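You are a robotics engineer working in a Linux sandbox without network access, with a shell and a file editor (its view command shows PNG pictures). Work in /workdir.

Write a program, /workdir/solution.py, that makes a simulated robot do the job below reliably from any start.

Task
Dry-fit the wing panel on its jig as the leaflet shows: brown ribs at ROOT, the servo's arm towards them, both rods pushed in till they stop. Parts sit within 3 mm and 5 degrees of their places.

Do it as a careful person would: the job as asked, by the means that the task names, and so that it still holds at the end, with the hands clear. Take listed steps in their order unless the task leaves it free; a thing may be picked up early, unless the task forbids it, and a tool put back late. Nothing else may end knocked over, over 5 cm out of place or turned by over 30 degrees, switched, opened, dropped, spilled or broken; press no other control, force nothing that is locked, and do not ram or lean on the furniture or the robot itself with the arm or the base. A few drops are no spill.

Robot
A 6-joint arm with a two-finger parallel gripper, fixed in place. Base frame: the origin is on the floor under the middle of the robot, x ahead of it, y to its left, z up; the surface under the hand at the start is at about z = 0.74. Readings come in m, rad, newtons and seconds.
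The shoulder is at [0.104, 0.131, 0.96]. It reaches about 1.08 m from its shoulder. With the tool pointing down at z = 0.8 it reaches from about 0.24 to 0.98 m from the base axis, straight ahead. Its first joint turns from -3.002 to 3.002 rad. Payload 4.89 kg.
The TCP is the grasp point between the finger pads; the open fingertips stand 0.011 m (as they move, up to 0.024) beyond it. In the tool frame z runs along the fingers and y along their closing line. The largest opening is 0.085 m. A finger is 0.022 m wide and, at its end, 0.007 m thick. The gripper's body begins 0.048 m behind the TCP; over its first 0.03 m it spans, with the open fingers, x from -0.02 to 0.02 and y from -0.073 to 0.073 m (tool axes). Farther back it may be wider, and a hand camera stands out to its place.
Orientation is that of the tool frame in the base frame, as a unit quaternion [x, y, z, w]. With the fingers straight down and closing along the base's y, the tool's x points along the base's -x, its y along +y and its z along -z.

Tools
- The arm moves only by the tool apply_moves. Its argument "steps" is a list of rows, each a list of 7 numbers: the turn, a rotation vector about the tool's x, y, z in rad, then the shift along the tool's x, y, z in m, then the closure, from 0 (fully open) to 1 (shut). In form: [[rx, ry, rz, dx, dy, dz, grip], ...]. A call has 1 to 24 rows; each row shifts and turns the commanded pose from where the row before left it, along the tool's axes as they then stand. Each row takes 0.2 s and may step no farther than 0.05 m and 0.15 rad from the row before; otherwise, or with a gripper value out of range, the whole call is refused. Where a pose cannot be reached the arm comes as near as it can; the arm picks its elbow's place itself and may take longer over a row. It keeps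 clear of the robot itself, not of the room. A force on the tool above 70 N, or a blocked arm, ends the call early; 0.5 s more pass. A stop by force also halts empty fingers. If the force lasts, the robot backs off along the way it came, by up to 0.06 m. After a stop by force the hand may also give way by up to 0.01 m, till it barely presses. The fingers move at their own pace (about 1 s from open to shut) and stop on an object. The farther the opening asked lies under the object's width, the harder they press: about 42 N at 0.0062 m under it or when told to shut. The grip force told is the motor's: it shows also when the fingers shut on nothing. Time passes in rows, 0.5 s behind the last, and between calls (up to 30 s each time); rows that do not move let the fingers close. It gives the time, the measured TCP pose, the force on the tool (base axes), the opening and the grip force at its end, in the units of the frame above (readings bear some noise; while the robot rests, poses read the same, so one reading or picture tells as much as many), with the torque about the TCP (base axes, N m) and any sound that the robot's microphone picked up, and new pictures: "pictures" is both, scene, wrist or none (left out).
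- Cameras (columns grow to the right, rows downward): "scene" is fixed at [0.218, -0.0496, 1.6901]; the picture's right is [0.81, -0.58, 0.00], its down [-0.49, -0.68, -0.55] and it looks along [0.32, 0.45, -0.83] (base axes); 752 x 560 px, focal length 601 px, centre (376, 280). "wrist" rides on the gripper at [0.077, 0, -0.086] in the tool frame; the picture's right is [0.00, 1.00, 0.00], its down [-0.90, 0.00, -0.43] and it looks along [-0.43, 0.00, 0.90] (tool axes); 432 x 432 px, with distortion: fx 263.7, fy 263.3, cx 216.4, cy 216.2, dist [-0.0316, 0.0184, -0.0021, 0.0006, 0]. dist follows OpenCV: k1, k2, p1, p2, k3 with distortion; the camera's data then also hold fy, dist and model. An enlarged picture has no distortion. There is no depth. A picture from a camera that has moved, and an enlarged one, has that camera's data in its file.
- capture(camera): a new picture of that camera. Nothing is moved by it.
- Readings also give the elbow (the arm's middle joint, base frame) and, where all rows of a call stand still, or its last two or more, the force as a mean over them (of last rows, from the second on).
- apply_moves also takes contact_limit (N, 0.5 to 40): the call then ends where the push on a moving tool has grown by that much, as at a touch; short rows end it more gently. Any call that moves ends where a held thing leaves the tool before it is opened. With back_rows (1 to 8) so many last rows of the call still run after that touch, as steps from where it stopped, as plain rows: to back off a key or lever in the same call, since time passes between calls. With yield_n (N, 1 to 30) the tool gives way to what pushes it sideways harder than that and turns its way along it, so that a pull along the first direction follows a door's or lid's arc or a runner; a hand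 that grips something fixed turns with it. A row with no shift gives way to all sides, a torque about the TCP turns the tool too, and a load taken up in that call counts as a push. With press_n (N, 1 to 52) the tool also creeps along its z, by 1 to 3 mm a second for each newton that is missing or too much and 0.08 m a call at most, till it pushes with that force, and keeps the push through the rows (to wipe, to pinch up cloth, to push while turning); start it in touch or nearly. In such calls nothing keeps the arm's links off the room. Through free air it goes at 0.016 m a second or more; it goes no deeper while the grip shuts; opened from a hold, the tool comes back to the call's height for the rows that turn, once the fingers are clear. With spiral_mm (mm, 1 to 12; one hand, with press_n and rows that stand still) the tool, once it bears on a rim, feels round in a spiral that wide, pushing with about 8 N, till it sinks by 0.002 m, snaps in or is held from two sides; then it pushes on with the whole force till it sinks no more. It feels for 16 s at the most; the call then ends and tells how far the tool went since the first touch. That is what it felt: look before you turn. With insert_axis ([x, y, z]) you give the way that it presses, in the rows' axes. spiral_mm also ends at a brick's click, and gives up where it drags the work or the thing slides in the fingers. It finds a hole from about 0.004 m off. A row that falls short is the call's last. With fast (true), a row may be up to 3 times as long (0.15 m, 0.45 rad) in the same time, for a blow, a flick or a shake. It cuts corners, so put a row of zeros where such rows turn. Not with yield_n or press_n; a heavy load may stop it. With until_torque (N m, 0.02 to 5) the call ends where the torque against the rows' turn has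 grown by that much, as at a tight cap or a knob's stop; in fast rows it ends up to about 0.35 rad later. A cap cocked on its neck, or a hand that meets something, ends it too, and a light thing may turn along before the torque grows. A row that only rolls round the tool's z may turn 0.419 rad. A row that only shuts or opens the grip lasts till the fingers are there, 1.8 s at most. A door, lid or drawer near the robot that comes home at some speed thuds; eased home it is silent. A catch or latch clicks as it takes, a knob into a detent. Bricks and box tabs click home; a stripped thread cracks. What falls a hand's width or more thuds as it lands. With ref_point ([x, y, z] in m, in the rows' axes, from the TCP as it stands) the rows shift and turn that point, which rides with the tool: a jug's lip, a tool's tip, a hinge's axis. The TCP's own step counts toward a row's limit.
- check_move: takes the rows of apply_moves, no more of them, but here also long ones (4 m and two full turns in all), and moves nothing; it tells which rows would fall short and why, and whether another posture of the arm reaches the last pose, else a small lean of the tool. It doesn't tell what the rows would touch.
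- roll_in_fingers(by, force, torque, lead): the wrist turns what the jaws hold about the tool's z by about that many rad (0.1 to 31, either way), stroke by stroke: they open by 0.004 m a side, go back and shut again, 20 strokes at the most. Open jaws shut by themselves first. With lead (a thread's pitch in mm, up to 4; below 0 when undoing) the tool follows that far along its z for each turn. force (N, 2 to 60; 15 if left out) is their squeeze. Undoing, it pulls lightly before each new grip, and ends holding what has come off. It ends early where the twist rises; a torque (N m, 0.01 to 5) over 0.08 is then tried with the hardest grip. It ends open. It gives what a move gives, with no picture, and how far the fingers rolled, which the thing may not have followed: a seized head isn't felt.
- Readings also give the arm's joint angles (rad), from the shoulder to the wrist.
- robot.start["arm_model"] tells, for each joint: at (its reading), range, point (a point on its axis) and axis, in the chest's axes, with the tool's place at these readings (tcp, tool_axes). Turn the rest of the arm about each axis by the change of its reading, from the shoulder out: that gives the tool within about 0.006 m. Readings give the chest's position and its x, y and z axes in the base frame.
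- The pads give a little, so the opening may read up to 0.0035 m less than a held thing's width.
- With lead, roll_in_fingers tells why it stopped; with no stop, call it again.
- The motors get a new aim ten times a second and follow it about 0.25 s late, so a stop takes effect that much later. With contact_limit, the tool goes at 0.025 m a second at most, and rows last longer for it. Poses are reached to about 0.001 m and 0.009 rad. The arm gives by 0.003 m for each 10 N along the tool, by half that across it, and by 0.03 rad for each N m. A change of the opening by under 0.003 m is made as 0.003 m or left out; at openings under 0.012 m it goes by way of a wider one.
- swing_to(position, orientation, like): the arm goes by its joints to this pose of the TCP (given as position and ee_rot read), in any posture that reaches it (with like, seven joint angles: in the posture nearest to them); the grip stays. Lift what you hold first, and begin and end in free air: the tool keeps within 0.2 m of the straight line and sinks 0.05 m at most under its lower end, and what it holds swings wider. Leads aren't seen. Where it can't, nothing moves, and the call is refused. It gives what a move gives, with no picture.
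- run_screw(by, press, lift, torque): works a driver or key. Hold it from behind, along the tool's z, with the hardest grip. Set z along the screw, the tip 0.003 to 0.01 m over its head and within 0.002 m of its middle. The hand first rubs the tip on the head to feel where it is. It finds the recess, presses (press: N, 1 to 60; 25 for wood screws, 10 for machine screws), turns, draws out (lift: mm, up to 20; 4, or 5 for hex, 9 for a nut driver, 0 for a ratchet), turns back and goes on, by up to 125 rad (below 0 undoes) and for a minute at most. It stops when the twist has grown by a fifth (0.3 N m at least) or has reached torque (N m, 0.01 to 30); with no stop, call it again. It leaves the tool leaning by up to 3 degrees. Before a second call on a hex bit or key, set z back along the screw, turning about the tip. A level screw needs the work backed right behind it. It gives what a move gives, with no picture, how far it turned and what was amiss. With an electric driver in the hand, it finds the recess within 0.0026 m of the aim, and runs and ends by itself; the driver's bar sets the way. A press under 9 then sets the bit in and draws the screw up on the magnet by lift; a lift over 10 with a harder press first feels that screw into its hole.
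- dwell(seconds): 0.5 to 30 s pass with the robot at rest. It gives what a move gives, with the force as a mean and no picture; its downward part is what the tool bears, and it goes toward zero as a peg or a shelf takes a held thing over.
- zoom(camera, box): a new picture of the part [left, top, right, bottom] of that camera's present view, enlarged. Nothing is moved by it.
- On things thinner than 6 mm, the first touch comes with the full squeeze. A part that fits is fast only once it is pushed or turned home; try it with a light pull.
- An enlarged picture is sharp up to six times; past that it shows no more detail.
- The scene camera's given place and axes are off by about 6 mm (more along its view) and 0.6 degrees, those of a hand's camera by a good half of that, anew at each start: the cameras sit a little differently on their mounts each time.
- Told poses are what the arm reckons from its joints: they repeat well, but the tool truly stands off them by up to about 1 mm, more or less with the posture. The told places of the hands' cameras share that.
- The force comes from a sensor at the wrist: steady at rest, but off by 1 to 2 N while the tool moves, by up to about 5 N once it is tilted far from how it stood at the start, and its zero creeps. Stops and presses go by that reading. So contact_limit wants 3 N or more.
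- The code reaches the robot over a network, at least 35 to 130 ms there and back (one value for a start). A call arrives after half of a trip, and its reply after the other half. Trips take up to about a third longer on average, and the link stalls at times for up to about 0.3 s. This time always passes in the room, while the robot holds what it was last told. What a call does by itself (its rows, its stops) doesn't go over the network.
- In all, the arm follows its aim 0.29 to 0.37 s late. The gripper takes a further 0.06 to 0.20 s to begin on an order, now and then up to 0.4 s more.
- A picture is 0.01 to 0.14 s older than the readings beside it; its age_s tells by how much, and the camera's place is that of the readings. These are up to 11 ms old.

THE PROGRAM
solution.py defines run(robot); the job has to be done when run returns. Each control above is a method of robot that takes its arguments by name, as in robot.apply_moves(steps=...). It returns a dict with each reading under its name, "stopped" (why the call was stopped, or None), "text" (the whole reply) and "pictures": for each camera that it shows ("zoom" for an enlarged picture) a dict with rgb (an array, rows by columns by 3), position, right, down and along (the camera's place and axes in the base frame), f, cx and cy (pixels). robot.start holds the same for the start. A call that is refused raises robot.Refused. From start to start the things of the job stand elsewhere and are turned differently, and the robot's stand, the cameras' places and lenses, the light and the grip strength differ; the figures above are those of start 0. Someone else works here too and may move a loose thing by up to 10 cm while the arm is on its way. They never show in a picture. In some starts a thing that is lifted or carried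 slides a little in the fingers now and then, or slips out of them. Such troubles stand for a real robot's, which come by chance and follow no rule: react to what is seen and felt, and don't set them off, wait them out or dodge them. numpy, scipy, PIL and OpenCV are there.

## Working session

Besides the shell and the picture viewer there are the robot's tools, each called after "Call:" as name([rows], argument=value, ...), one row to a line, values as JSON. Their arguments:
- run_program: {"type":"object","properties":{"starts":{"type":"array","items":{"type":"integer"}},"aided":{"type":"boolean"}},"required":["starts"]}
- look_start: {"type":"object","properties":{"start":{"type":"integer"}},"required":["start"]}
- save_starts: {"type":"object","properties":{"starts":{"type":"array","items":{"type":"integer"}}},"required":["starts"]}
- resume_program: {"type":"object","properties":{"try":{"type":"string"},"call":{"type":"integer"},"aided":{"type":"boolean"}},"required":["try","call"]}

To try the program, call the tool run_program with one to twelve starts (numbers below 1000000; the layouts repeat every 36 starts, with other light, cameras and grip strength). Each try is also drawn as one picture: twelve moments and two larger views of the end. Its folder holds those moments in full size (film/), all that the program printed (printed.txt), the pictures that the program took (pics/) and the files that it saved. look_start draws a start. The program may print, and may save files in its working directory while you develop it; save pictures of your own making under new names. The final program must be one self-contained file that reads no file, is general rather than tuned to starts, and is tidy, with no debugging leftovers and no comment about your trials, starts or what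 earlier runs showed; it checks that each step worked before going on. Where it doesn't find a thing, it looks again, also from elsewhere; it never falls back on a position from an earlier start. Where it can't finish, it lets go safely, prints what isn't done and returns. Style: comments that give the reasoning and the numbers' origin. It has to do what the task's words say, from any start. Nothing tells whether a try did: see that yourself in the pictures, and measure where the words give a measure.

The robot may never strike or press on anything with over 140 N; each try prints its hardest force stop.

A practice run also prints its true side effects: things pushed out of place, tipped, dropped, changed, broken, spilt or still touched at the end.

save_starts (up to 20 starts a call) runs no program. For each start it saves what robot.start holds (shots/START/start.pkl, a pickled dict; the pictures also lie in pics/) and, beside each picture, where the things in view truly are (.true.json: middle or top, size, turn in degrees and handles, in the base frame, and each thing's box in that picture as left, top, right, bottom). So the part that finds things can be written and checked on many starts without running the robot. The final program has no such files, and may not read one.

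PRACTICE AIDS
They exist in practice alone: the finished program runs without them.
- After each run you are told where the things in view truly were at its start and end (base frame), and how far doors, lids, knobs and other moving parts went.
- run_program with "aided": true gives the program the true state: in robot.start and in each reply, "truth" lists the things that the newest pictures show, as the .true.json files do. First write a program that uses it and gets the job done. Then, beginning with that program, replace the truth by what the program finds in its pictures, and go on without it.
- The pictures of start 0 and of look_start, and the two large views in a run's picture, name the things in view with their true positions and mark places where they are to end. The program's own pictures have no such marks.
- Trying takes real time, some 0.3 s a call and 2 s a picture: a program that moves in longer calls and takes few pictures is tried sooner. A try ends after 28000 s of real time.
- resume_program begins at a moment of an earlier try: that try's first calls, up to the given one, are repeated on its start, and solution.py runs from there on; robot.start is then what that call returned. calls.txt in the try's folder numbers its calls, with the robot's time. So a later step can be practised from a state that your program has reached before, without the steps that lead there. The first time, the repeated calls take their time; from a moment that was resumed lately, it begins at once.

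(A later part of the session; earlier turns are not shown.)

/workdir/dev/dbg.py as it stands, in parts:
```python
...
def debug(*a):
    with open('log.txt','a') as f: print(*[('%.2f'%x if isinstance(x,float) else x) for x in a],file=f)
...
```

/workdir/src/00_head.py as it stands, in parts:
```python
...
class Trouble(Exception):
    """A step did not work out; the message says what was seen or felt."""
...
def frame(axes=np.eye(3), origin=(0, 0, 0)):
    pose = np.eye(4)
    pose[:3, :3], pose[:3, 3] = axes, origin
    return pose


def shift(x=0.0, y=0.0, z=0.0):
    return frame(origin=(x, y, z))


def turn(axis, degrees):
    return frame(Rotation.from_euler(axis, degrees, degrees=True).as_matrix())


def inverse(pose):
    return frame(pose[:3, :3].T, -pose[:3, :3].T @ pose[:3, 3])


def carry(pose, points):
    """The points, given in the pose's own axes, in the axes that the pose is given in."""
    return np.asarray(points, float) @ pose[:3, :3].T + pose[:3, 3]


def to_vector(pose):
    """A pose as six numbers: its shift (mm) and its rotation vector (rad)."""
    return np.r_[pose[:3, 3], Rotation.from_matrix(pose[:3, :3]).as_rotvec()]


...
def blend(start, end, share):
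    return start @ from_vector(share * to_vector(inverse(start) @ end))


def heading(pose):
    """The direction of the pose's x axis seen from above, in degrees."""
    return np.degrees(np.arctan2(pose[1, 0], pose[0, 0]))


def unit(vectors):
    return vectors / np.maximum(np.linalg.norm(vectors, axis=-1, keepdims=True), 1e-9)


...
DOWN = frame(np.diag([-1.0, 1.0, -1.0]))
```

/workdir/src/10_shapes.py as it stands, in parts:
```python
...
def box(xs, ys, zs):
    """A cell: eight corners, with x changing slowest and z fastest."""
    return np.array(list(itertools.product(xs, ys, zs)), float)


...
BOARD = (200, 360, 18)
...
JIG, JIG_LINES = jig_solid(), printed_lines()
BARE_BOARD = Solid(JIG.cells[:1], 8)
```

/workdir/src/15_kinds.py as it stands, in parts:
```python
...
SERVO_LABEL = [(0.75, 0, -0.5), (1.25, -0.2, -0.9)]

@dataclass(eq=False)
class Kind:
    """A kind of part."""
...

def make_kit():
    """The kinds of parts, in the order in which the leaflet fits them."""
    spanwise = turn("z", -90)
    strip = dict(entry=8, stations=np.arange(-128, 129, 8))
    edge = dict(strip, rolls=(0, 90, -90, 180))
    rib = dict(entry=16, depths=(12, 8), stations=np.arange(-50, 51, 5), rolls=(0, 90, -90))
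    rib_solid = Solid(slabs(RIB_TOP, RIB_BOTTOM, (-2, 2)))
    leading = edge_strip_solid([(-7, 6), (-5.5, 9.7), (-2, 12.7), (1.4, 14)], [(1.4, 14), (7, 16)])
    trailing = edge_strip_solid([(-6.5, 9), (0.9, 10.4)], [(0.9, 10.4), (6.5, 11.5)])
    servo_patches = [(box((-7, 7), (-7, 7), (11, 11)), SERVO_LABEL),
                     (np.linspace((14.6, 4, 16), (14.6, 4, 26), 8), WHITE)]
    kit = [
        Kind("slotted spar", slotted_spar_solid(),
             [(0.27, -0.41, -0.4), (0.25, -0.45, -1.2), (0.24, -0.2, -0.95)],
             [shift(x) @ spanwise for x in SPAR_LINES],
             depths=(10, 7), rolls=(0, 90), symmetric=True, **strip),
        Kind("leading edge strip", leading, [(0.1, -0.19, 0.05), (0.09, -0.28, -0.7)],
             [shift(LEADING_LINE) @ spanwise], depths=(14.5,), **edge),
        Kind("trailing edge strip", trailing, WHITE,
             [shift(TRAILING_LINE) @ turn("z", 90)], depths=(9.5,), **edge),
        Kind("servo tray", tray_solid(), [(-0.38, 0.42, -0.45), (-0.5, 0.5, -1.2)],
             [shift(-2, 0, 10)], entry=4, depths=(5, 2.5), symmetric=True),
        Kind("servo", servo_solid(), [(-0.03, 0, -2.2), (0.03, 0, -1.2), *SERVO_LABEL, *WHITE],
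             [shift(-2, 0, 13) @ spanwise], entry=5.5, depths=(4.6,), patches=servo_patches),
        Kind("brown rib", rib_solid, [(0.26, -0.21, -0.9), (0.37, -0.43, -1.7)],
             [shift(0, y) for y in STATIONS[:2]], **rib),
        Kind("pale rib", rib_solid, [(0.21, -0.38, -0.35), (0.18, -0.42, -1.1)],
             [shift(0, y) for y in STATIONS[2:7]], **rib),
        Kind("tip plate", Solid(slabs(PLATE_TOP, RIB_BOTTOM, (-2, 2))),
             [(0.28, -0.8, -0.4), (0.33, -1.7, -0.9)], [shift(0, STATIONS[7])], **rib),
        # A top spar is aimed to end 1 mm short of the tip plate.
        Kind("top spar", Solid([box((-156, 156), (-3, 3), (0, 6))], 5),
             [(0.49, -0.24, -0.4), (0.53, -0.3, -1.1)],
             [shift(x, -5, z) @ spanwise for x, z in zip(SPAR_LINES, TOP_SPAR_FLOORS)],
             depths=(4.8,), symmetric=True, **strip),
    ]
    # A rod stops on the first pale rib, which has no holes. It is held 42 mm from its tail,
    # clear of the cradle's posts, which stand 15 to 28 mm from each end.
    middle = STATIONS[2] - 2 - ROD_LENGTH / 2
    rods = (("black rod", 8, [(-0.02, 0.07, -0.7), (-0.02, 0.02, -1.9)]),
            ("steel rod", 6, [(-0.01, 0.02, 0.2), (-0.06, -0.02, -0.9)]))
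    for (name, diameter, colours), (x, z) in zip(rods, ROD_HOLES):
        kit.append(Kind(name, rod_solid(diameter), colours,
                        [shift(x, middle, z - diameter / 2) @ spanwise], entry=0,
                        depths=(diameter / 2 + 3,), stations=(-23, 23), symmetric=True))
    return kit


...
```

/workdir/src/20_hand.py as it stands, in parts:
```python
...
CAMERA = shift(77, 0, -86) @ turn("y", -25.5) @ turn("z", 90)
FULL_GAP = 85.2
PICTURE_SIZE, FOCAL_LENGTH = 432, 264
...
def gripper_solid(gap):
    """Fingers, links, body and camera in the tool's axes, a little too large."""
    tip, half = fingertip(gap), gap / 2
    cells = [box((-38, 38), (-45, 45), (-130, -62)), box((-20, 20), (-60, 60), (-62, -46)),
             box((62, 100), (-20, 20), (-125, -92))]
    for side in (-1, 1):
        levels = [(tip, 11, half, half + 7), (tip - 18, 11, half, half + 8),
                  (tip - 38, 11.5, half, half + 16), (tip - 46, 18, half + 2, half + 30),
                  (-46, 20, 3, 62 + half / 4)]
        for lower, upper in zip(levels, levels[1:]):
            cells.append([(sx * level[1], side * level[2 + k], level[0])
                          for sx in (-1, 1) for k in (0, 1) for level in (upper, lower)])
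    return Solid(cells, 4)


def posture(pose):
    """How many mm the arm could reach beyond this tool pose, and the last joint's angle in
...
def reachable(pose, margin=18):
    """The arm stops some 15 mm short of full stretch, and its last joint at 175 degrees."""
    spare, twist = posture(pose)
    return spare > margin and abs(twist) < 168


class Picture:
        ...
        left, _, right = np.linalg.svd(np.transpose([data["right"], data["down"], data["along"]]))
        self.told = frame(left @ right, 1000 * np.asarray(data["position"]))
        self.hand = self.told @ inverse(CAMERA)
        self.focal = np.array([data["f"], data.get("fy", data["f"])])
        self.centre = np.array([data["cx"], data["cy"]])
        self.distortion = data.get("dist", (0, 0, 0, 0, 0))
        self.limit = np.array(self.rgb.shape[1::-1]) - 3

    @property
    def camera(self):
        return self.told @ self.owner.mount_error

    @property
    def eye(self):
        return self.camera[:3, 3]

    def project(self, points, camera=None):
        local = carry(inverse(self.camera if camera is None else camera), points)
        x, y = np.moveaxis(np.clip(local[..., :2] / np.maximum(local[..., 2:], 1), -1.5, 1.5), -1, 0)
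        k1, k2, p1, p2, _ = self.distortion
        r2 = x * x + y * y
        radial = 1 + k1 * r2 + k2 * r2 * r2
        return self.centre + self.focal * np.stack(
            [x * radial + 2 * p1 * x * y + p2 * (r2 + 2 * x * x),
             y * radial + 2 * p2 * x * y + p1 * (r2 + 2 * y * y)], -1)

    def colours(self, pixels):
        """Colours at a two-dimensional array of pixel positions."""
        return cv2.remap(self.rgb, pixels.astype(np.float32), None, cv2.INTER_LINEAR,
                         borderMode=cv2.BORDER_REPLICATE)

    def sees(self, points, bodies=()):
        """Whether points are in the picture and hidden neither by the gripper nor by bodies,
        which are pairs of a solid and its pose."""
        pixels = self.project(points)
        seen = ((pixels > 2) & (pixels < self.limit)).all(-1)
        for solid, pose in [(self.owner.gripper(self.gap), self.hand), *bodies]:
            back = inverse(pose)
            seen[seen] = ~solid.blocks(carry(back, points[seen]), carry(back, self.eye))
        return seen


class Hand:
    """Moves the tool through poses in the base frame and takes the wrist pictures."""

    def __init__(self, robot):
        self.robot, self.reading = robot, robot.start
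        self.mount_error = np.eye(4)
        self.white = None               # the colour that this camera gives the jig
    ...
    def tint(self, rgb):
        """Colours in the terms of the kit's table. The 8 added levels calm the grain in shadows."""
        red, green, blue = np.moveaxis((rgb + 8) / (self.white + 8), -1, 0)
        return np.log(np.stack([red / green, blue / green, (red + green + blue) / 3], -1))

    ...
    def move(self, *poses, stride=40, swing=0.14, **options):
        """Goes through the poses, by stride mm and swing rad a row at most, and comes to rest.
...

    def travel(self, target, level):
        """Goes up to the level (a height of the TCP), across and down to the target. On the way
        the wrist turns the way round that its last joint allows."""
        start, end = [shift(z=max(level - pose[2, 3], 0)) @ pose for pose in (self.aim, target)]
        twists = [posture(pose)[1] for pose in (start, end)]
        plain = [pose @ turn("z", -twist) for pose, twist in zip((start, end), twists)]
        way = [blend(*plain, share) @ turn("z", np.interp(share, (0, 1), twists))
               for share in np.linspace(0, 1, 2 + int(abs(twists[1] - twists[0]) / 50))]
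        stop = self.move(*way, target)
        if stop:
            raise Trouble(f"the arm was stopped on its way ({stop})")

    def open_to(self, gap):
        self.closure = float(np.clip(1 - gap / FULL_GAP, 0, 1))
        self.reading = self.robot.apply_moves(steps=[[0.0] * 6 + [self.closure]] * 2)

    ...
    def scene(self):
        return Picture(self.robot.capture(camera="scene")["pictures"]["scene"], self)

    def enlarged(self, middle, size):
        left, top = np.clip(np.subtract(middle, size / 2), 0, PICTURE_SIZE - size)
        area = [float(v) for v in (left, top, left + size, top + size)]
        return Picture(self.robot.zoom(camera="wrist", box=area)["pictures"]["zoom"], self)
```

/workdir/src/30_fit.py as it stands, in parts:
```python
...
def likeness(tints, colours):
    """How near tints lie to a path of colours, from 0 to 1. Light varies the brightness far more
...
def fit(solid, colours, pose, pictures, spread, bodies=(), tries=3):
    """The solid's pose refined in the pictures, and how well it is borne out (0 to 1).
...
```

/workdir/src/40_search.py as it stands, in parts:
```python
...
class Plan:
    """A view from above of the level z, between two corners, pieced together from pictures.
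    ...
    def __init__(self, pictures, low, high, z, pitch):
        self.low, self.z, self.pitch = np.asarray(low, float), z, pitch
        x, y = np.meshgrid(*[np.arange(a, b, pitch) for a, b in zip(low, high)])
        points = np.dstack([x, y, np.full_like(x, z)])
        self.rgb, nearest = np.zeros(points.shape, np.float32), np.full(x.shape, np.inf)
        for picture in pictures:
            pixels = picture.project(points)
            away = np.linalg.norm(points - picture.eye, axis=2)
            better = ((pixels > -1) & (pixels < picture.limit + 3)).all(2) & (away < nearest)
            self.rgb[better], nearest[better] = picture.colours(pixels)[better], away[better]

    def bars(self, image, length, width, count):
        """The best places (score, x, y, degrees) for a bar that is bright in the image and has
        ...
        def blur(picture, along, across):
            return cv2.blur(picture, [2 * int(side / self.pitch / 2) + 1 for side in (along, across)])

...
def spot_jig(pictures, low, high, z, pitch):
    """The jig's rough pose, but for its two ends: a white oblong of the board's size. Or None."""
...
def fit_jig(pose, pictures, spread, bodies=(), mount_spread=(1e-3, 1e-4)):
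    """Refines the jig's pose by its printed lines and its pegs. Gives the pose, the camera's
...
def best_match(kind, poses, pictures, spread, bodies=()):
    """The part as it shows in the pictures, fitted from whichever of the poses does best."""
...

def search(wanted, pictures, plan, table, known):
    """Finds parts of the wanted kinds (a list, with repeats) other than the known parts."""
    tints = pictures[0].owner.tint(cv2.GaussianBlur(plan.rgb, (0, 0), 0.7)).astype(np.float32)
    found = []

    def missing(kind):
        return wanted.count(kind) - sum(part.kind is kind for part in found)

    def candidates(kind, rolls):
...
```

```bash
cd /workdir; python3 - <<'E'
import re
s=open('src/15_kinds.py').read()
a=s.index('@dataclass(eq=False)\nclass Kind'); b=s.index('def make_kit')
s=s[:a]+'''CRADLE, CRADLE_PITCH = (120, 50), 34            # the rods' holder, and the rods' distance in it
QUARTER_TURNS = [frame(axes) for axes in Rotation.create_group("O").as_matrix()]


@dataclass(eq=False)
class Kind:
    """A kind of part."""
    name: str
    solid: Solid
    colours: list
    places: list                    # its poses on the jig
    entry: float                    # how far over its place it can first touch something
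    depths: tuple                   # how far the fingertips go down past its top, best first
    stations: tuple = (0,)          # where along it the fingers may hold
    sides: tuple = ()               # the turns that lay it on another side than its foot
    symmetric: bool = False         # whether it is the same end for end
    patches: list = None            # pairs of points and the colours that they show

    def __post_init__(self):
        if not self.patches:
            core = self.solid.core()
            pieces = np.array_split(core[np.argsort(core[:, 0])], 1 + int(self.solid.size[0] / 100))
            self.patches = [(piece, self.colours) for piece in pieces]

    @property
    def rod(self):
        return self.solid.smooth

    def laid(self, ground, lies):
        """Its poses with its middle over the ground frame's origin: in each of the lies, and
        each way round that looks much the same from afar."""
        poses = []
        for lie in lies:
            pose = lie @ shift(*-self.solid.middle)
            pose = shift(z=-carry(pose, self.solid.corners)[:, 2].min()) @ pose
            ways = (0, 90, 180, 270) if self.solid.size[0] < 1.5 * self.solid.size[1] else (0, 180)
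            ways = (0,) if self.symmetric and abs(lie[2, 2]) > 0.5 else ways
            poses += [ground @ turn("z", way) @ pose for way in ways]
        return poses


'''+s[b:]
s=s.replace('''    edge = dict(strip, rolls=(0, 90, -90, 180))
    rib = dict(entry=16, depths=(12, 8), stations=np.arange(-50, 51, 5), rolls=(0, 90, -90))''','''    left, right, over = [turn("x", degrees) for degrees in (90, -90, 180)]
    edge = dict(strip, sides=(left, right, over))
    rib = dict(entry=16, depths=(12, 8), stations=np.arange(-50, 51, 5), sides=(left, right))''')
s=s.replace("depths=(10, 7), rolls=(0, 90), symmetric","depths=(10, 7), sides=(left,), symmetric")
s=s.replace("entry=4, depths=(5, 2.5), symmetric=True)","entry=4, depths=(5, 2.5), sides=(over,), symmetric=True)")
s=s.replace("depths=(4.8,), symmetric","depths=(10, 4.8), symmetric")
s=s.replace("depths=(diameter / 2 + 3,)","depths=(diameter / 2 + 6, diameter - 0.8)")
a=s.index('    @property\n    def score')
s=s[:a]+'''    @property
    def corners(self):
        return carry(self.pose, self.kind.solid.extremes)

    @property
    def bearing(self):
        """A frame at its middle, with x along its length and y level. A slope of under 4 mm from
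        end to end is only the scatter of a fit."""
        along = self.pose[:3, 0] if abs(self.pose[2, 0]) < 0.7 else self.pose[:3, 1]
        along = unit(along * (1, 1, abs(along[2]) * self.kind.solid.size[0] > 4))
        across = unit(np.cross((0, 0, 1), along))
        return frame(np.transpose([along, across, np.cross(along, across)]), self.middle)

    @property
    def lie(self):
        """The quarter turn on which it lies."""
        axes = (inverse(self.bearing) @ self.pose)[:3, :3]
        return max(QUARTER_TURNS, key=lambda quarter: (quarter[:3, :3] * axes).sum())

    @property
    def upright(self):
        return self.lie[2, 2] > 0.5

    @property
    def squared(self):
        """Its pose without small tilts."""
        return self.bearing @ self.lie @ shift(*-self.kind.solid.middle)

    @property
    def ground(self):
        """Its bearing, lowered to its underside."""
        return self.bearing @ shift(z=carry(inverse(self.bearing), self.corners)[:, 2].min())

    @property
    def score(self):
        return self.edges * self.colour

    @property
    def sure(self):
        """True parts show 0.3 to 0.8 of their edges and 0.7 to 1 of their colours."""
        return self.edges > 0.2 and self.colour > 0.5

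    def overlaps(self, other):
        """Whether this sighting claims the other part's spot. It may lie on a fitted part."""
        heights = [part.corners[:, 2] for part in (self, other)]
        shared = min(map(max, heights)) - max(map(min, heights))
        if shared < (-6 if other.place is None else 3):
            return False
        for one, two in ((self, other), (other, self)):
            axis = carry(one.bearing, np.linspace((-0.5, 0, 0), (0.5, 0, 0), 20) * one.kind.solid.size)
            outline = cv2.convexHull(two.corners[:, :2].astype(np.float32))
            if np.mean([cv2.pointPolygonTest(outline, point[:2], True) > -2 for point in axis]) > 0.4:
                return True
        return False


'''
open('src/15_kinds.py','w').write(s)

s=open('src/20_hand.py').read()
s=s.replace('''    """Fingers, links, body and camera in the tool's axes, a little too large."""''','''    """Wrist, body, camera, links and fingers in the tool's axes, a little too large."""''')
s=s.replace("cells = [box((-38, 38), (-45, 45), (-130, -62))","cells = [box((-38, 38), (-45, 45), (-280, -62))")
a=s.index('    def travel'); b=s.index('    def open_to')
s=s[:a]+'''    def way(self, target, level, retreat=0):
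        """Poses that lead up to the level (a height of the TCP), across and down to the target.
        The way across lies by retreat nearer to the robot, and on it the wrist turns the way
        round that its last joint allows."""
        start, end = [shift(z=max(level - pose[2, 3], 0)) @ pose for pose in (self.aim, target)]
        twists = [posture(pose)[1] for pose in (start, end)]
        plain = [shift(-retreat) @ pose @ turn("z", -twist) for pose, twist in zip((start, end), twists)]
        across = [blend(*plain, share) @ turn("z", np.interp(share, (0, 1), twists))
                  for share in np.linspace(0, 1, 2 + int(abs(twists[1] - twists[0]) / 50))]
        return [start, *across, end, target]

'''+s[b:]
open('src/20_hand.py','w').write(s)

s=open('src/40_search.py').read()
a=s.index('def search(')
s=s[:a]+'''def search(wanted, pictures, plan, clutter, known):
    """Finds parts of the wanted kinds (a list, with repeats) other than the known parts."""
    tints = pictures[0].owner.tint(cv2.GaussianBlur(plan.rgb, (0, 0), 0.7)).astype(np.float32)
    # The leaflet's drawings would pass for parts.
    allowed = plan.rgb.any(2) & ~clutter.at(clutter.leaflet, plan.points)
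    found = []

    def missing(kind):
        return wanted.count(kind) - sum(part.kind is kind for part in found)

    def grounds(colours, size, count):
        image = (likeness(tints, colours) * allowed).astype(np.float32)
        return [shift(x, y, plan.z - 7) @ turn("z", degrees)
                for strength, x, y, degrees in plan.bars(image, *size, count) if strength > 0.18]

    def candidates(kind, lies):
        size, colours = np.abs(lies[0][:2, :3]) @ kind.solid.size, kind.colours
        if kind.name == "servo":        # its red label sets it apart from all other dark things
            size, colours = (18, 18), SERVO_LABEL
        spots = grounds(colours, size, missing(kind) + sum(part.kind is kind for part in known + found) + 3)
        if kind.rod:                    # a black rod doesn't stand out from its black cradle
            spots += [cradle @ shift(0, side * CRADLE_PITCH / 2, 10)
                      for cradle in grounds(FIXTURE, CRADLE, 1) for side in (-1, 1)]
        for ground in spots:
            debug("bar", kind.name, len(lies), np.round([*ground[:3, 3], heading(ground)]))
            yield best_match(kind, kind.laid(ground, lies), pictures, (4, 3, 7, 3, 2, 1 + 150 / size[0]))

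    # Most parts stand upright; those that aren't found so are looked for on their sides.
    for upright in (True, False):
        matches = [match for kind in dict.fromkeys(wanted) if missing(kind) and (upright or kind.sides)
                   for match in candidates(kind, [np.eye(4)] if upright else kind.sides)]
        for match in sorted(matches, key=lambda match: -match.score):
            if match.sure and missing(match.kind) and not any(map(match.overlaps, known + found)):
                found.append(match)
    return found


'''
s=s.replace('''        points = np.dstack([x, y, np.full_like(x, z)])
''','''        self.points = points = np.dstack([x, y, np.full_like(x, z)])
''')
open('src/40_search.py','w').write(s)
E
cat > src/50_bench.py <<'E'
# ---------------------------------------------------------------------------------------------
# The bench: where the jig, the parts and everything else stand
# ---------------------------------------------------------------------------------------------

STATED_TABLE = 740
# The stretch of bench that belongs to this kit, in the jig's axes.
WORK_AREA = box((-270, 420), (-560, 490), (0, 0))


def lean(pose, pivot, degrees):
    """The pose, leant towards the robot about the pivot, which brings far things into reach."""
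    bearing = shift(*pivot) @ turn("z", np.degrees(np.arctan2(pivot[1], pivot[0])))
    return bearing @ turn("y", -degrees) @ inverse(bearing) @ pose


class Clutter:
    """Maps of what isn't part of the kit: racks, the leaflet, other people's things."""

    def __init__(self, plan, hand, jig):
        self.low, self.pitch, self.table = plan.low, plan.pitch, jig[2, 3] - BOARD[2]
        tints = hand.tint(cv2.GaussianBlur(plan.rgb, (0, 0), 1))
        self.bare = np.linalg.norm((tints - hand.table_tint)[..., :2], axis=2) < 0.14
        self.bare &= plan.rgb.any(2)
        dark = (likeness(tints, FIXTURE) > 0.5) & plan.rgb.any(2)
        self.racks = self.filtered(dark, cv2.MORPH_OPEN, 10) > 0
        self.things = self.filtered(~self.bare & ~dark & plan.rgb.any(2), cv2.MORPH_CLOSE, 8)
        self.erase(carry(jig, JIG.extremes), 12)
        # Leaflets are the only things beyond the jig that fill a square of 60 mm.
        filled = cv2.blur(self.things.astype(np.float32), [int(60 / self.pitch)] * 2) > 0.8
        filled = self.filtered(filled & (plan.points[..., 0] > jig[0, 3]), cv2.MORPH_DILATE, 60)
        self.leaflet = np.cumsum(filled & self.things, axis=1) > 0
        self.heights = None

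    def filtered(self, image, operation, width):
        return cv2.morphologyEx(image.astype(np.uint8), operation, np.ones([int(width / self.pitch)] * 2))

    def erase(self, corners, margin):
        outline = cv2.convexHull(((corners[:, :2] - self.low) / self.pitch).astype(np.int32))
        cv2.fillConvexPoly(self.things, outline, 0)
        cv2.polylines(self.things, [outline], True, 0, int(2 * margin / self.pitch))

    def rate_heights(self, parts):
        """What is left besides the parts may be 70 mm high. A leaflet is 265 mm high and leans
        back by over 0.4 mm for each mm of height. All get a margin of 12 mm."""
        for part in parts:
            self.erase(part.corners, 8)
        wedge = np.minimum(np.cumsum(self.leaflet, axis=1) * self.pitch / 0.4, 255)
        heights = np.maximum(wedge, 50 * self.filtered(self.things, cv2.MORPH_OPEN, 16))
        heights = self.filtered(heights, cv2.MORPH_DILATE, 24).astype(float)
        self.heights = heights + 20 * (heights > 0)

    def at(self, image, points):
        cells = np.round((points[..., :2] - self.low) / self.pitch).astype(int)
        cells = np.clip(cells, 0, np.array(image.shape[::-1]) - 1)
        return image[cells[..., 1], cells[..., 0]]

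    def hits(self, points):
        """Whether any of the points may touch something tall. Nothing is known of what stands
        more than 80 mm to the left and right of the map."""
        beyond = np.abs(points[:, 1] - self.low[1] - (half := len(self.bare) * self.pitch / 2)) > half + 80
        heights = np.where(beyond, 275, self.at(self.heights, points))
        return ((heights > 0) & (points[:, 2] < self.table + heights)).any()

    def rack_depth(self, points):
        """How deep the points may go into a rack: with their pegs, racks are 18 mm high."""
        return (self.table + 19 - points[self.at(self.racks, points), 2]).max(initial=0)


class Bench:
    def __init__(self, hand):
        self.hand, self.parts = hand, []
        self.jig = self.clutter = None

    @property
    def table(self):
        return self.jig[2, 3] - BOARD[2]

    def bodies(self, near, but=None, margin=60):
        """The solids and poses of the parts that come within the margin of the points' box."""
        low, high = near.min(0) - margin, near.max(0) + margin
        return [(part.kind.solid, part.pose) for part in self.parts if part is not but
                and (part.corners.max(0) > low).all() and (part.corners.min(0) < high).all()]

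    def around(self, part):
        """What may hide or touch the part."""
        return [(JIG, self.jig), *self.bodies(part.corners, but=part)]

    # Getting about ---------------------------------------------------------------------------

    def go(self, target, level, load=np.empty((0, 3))):
        """Takes the hand to the target by a way at that level or higher on which neither the
        gripper nor its load (points in the tool's axes) meets anything tall."""
        hand = self.hand
        points = np.vstack([hand.gripper(hand.gap).points[::3], load])

        def clear(way):
            poses = [blend(start, end, share) for start, end in zip(way, way[1:-1])
                     for share in np.linspace(0, 1, 12)]
            inside = all(np.hypot(*pose[:2, 3]) > 300 and reachable(pose, 10) for pose in way[1:-2])
            return inside and not any(self.clutter.hits(carry(pose, points)) for pose in poses)

        ways = [hand.way(target, level + rise, retreat)
                for rise in (0, 50, 120, 250) for retreat in (0, 50, 100, 170)]
        way = next(filter(clear, ways), None) if self.clutter else ways[0]
        if way is None:
            raise Trouble("there is no clear way for the arm")
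        stop = hand.move(*way)
        if stop:
            raise Trouble(f"the arm was stopped on its way ({stop})")

    def hover(self, pose):
        """Takes the empty hand to a pose from which to look, as near to this one as it reaches."""
        for _ in range(5):
            if not reachable(pose, 30):
                pose = lean(pose, (pose @ CAMERA)[:3, 3], 5)
        while not reachable(pose, 30) and np.hypot(*pose[:2, 3]) > 500:
            pose = shift(*-10 * unit(pose[:2, 3])) @ pose
        self.go(pose, STATED_TABLE + 120)

    # The jig ---------------------------------------------------------------------------------

    def find_jig(self):
        """Spots the jig in the scene camera, else in the wrist camera, and then makes sure of it
        from right above. The hand stays over the leaflet's height until the jig is known."""
        hand, level = self.hand, STATED_TABLE + BOARD[2]
        above = shift(450, 0, STATED_TABLE + 340) @ DOWN
        for bearing in (None, 0, 25, -25, 50, -50):
            if bearing is not None:
                self.go(turn("z", bearing) @ above, above[2, 3])
            for picture in (hand.scene(), hand.picture()):
                rough = spot_jig([picture], (200, -900), (1100, 900), level, 4)
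                if rough is None:
                    continue
                self.go(shift(*rough[:2, 3] - (30, 0), above[2, 3]) @ DOWN, above[2, 3])
                view = hand.picture()
                rough = spot_jig([view], rough[:2, 3] - 260, rough[:2, 3] + 260, level, 2)
                if rough is None:
                    continue
                views = [view, *[hand.enlarged((x, 140), 216) for x in (130, 302)]]
                rough = fit(BARE_BOARD, [], rough, views, (5, 5, 5, 0.5, 0.5, 1.5))[0]
                # The spars' lines lie off centre, which tells ROOT from TIP.
                self.jig, score = max((fit_jig(rough @ turn("z", way), views, (1, 0.2))
                                       for way in (0, 180)), key=lambda found: found[1])
                debug("jig", to_vector(self.jig), score)
                if score > 0.4:
                    return views
        raise Trouble("the jig is nowhere to be seen")

    def calibrate(self, views):
        """Finds how the camera truly sits on the hand, and the jig to a tenth of a millimetre,
        from views of the jig with the hand turned and tilted."""
        hand = self.hand
        # The turns grow by degrees, so that the error never shows as a jump from one printed
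        # line to the next, which is only 3.7 mm away.
        for x, y, z, yaw, pitch in ((-10, 0, 170, 0, 0), (-10, 0, 130, 12, 10), (-10, 0, 110, 35, 22),
                                    (0, -20, 100, 90, 0), (0, -40, 100, 90, -25), (-20, 0, 100, -20, -20),
                                    (0, 30, 100, -90, -20), (0, 0, 110, -90, 20)):
            self.hover(self.jig @ shift(x, y, z) @ turn("z", yaw) @ turn("y", pitch) @ DOWN)
            views += [hand.picture(), hand.enlarged((216, 130), 216)]
            self.jig, score = fit_jig(self.jig, views, (2, 0.4), mount_spread=(2, 0.4))
        debug("calibrate", to_vector(self.jig), score, to_vector(hand.mount_error) * [1, 1, 1, 1e3, 1e3, 1e3])
        if score < 0.4:
            raise Trouble("the jig's lines don't agree between the views")
        spots = carry(self.jig, [(x, y, 0) for x in range(-60, 61, 20) for y in range(-132, 133, 44)])
        # The first view shows the jig together with the table round it.
        ring = carry(self.jig, [(x, y, -BOARD[2]) for x in (-180, -150, -120, 125) for y in range(-160, 161, 20)])
        hand.white, table = [np.median(views[0].colours(views[0].project(points)[None])[0], 0)
                             for points in (spots, ring[views[0].sees(ring)])]
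        hand.table_tint = hand.tint(table)

    # The parts -------------------------------------------------------------------------------

    def overfly(self, area, aside=0):
        """Pictures that cover the area (corners in the jig's axes), mostly twice over."""
        hand, pictures = self.hand, []
        first, last = np.clip([area[:, 1].min() + 50, area[:, 1].max() - 80], -510, 410)
        rows = np.linspace(first, last, max(2, 1 + int(np.ceil((last - first) / 150))))
        if carry(inverse(self.jig), hand.aim[:3, 3])[1] > rows.mean():
            rows = rows[::-1]
        hand.open_to(FULL_GAP)
        for y in rows:
            # From this height the picture's two upper quarters cover 650 by 300 mm of bench.
            # Beside the leaflet there is less bench to cover.
            x = np.interp(y, (-150, 300), (85, 20)) + aside
            self.hover(self.jig @ shift(x, y - 50, 325) @ turn("z", -90) @ DOWN)
            pictures += [hand.enlarged((x, 108), 216) for x in (108, 324)]
        return pictures

    def plan(self, pictures, area, height):
        corners = carry(self.jig, area)
        return Plan(pictures, corners.min(0)[:2], corners.max(0)[:2], self.table + height, 1.25)

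    def survey(self, wanted):
        """Maps the bench and finds the wanted parts, which stand on the table or in racks."""
        pictures = self.overfly(WORK_AREA)
        plan = self.plan(pictures, WORK_AREA, 16)
        clutter = Clutter(plan, self.hand, self.jig)
        self.parts = search(wanted, pictures, plan, clutter, [])
        clutter.rate_heights(self.parts)
        self.clutter = clutter
        debug_plan(plan, clutter)

    def find(self, kind, last_seen=None):
        """Finds one more part of the kind: first near where it was, then anywhere, then from
        elsewhere. It may lie on the table, on the jig or on what is fitted there."""
        passes = [(WORK_AREA, 0), (WORK_AREA, -70)]
        if last_seen is not None:
            x, y, _ = carry(inverse(self.jig), last_seen)
            reach = 130 + kind.solid.size[0] / 2
            near = box((x - reach, x + reach), (y - reach, y + reach), (0, 0))
            passes.insert(0, (np.clip(near, WORK_AREA[0], WORK_AREA[-1]), 0))
        for area, aside in passes:
            pictures = self.overfly(area, aside)
            matches = [match for height in (8, 26, 46) for match in
                       search([kind], pictures, self.plan(pictures, area, height), self.clutter, self.parts)]
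            for part in sorted(matches, key=lambda match: -match.score):
                debug("try", part.middle, part.edges, part.colour)
                if self.confirm(part) and not any(map(part.overlaps, self.parts)):
                    self.parts.append(part)
                    return part
        raise Trouble(f"no further {kind.name} is to be seen")

    def vantage(self, target, bearing, slant):
        """A hand pose whose camera sees the target, slanting by so many degrees along the bearing:
        the nearest and most upright one that is in reach and clear of everything."""
        gripper = self.hand.gripper(FULL_GAP).points
        for distance, degrees in itertools.product((210, 260, 320, 380), range(0, 46, 5)):
            eye = shift(*target) @ turn("z", bearing) @ turn("y", -slant) @ shift(z=distance)
            pose = shift(*eye[:3, 3]) @ turn("z", bearing) @ DOWN @ shift(*-CAMERA[:3, 3])
            pose = lean(pose, target, degrees)
            points = carry(pose, gripper)
            if (reachable(pose, 25) and np.hypot(*pose[:2, 3]) > 300 and points[:, 2].min() > self.table + 75
                    and not self.clutter.hits(points - (0, 0, 15))):
                return distance + 3 * degrees, pose
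        return np.inf, None

    def inspect(self, part):
        """Close pictures of the part, taken across its length at two slants."""
        hand, options = self.hand, []
        for side in (-90, 90):
            costs, poses = zip(*[self.vantage(part.middle, heading(part.bearing) + side, slant)
                                 for slant in (28, -6)])
            if np.isfinite(sum(costs)):
                options.append((sum(costs) + 0.2 * abs(posture(poses[0])[1]), poses))
        pictures = []
        for pose in min(options, key=lambda option: option[0])[1] if options else ():
            self.go(pose, self.table + 110)
            if hand.gap < FULL_GAP - 2:
                hand.open_to(FULL_GAP)
            pictures += self.close_ups(part)
        return pictures

    def close_ups(self, part):
        """Enlarged pictures that between them show the whole part."""
        corners = carry(inverse(self.hand.pose @ CAMERA), part.corners)
        pixels = PICTURE_SIZE / 2 + FOCAL_LENGTH * corners[:, :2] / corners[:, 2:]
        low, high = np.clip([pixels.min(0) - 22, pixels.max(0) + 22], 0, PICTURE_SIZE)
        count = 1 + int(high[0] - low[0] > 260)
        size = max((high[0] - low[0]) / count, high[1] - low[1], PICTURE_SIZE / 5)
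        return [self.hand.enlarged((x, (low[1] + high[1]) / 2), size)
                for x in np.linspace(low[0], high[0], 2 * count + 1)[1::2]]

    def confirm(self, part):
        """Looks closely at a part and settles its pose, its side and which way round it lies.
        Returns whether it is there."""
        kind = part.kind
        for _ in range(3):
            pictures, before = self.inspect(part), part.middle
            if not pictures:
                return False
            poses = kind.laid(part.ground, [np.eye(4), *kind.sides])
            match = best_match(kind, poses, pictures, (3, 1.5, 3, 4, 2, 1), self.around(part))
            # A strip looks much the same when it is shifted along itself.
            steps = (0, -22, 22, -44, 44) if kind.solid.size[0] > 200 else (0,)
            match = best_match(kind, [match.pose @ shift(step) for step in steps], pictures,
                               (3, 1, 1, 3, 1, 1), self.around(part))
            if not match.sure:
                return False
            part.pose, part.edges, part.colour = match.pose, match.edges, match.colour
            if np.linalg.norm(part.middle - before) < 8:
                break
        return True

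    def free_spots(self, kind):
        """Ground frames on bare table in front of the jig, with room for a part and the fingers."""
        half = kind.solid.size[0] / 2 + 15
        patch = np.array([(x, y, 0) for x in np.linspace(-half, half, 30) for y in range(-40, 41, 8)])
        for y, x in itertools.product((0, -80, 80, -160, 160, -240, 240), (-165, -195)):
            ground = self.jig @ shift(x, y, -BOARD[2]) @ turn("z", 90)
            points = carry(ground, patch)
            if (self.clutter.at(self.clutter.bare, points).mean() > 0.97
                    and all(np.hypot(*(carry(pose, solid.points)[:, None] - points)[..., :2].T).min() > 8
                            for solid, pose in self.bodies(points) if solid is not kind.solid)):
                yield ground


E
cat >> dev/dbg.py <<'E'
def debug_plan(plan,c):
    cv2.imwrite('plan.png',np.hstack([np.clip(plan.rgb[...,::-1],0,255),np.dstack([np.clip(c.heights+40*c.racks,0,255),np.clip(c.heights,0,255),np.clip(c.heights+60*~c.bare,0,255)])]).astype(np.uint8))
E
```

```text
(no output)
```

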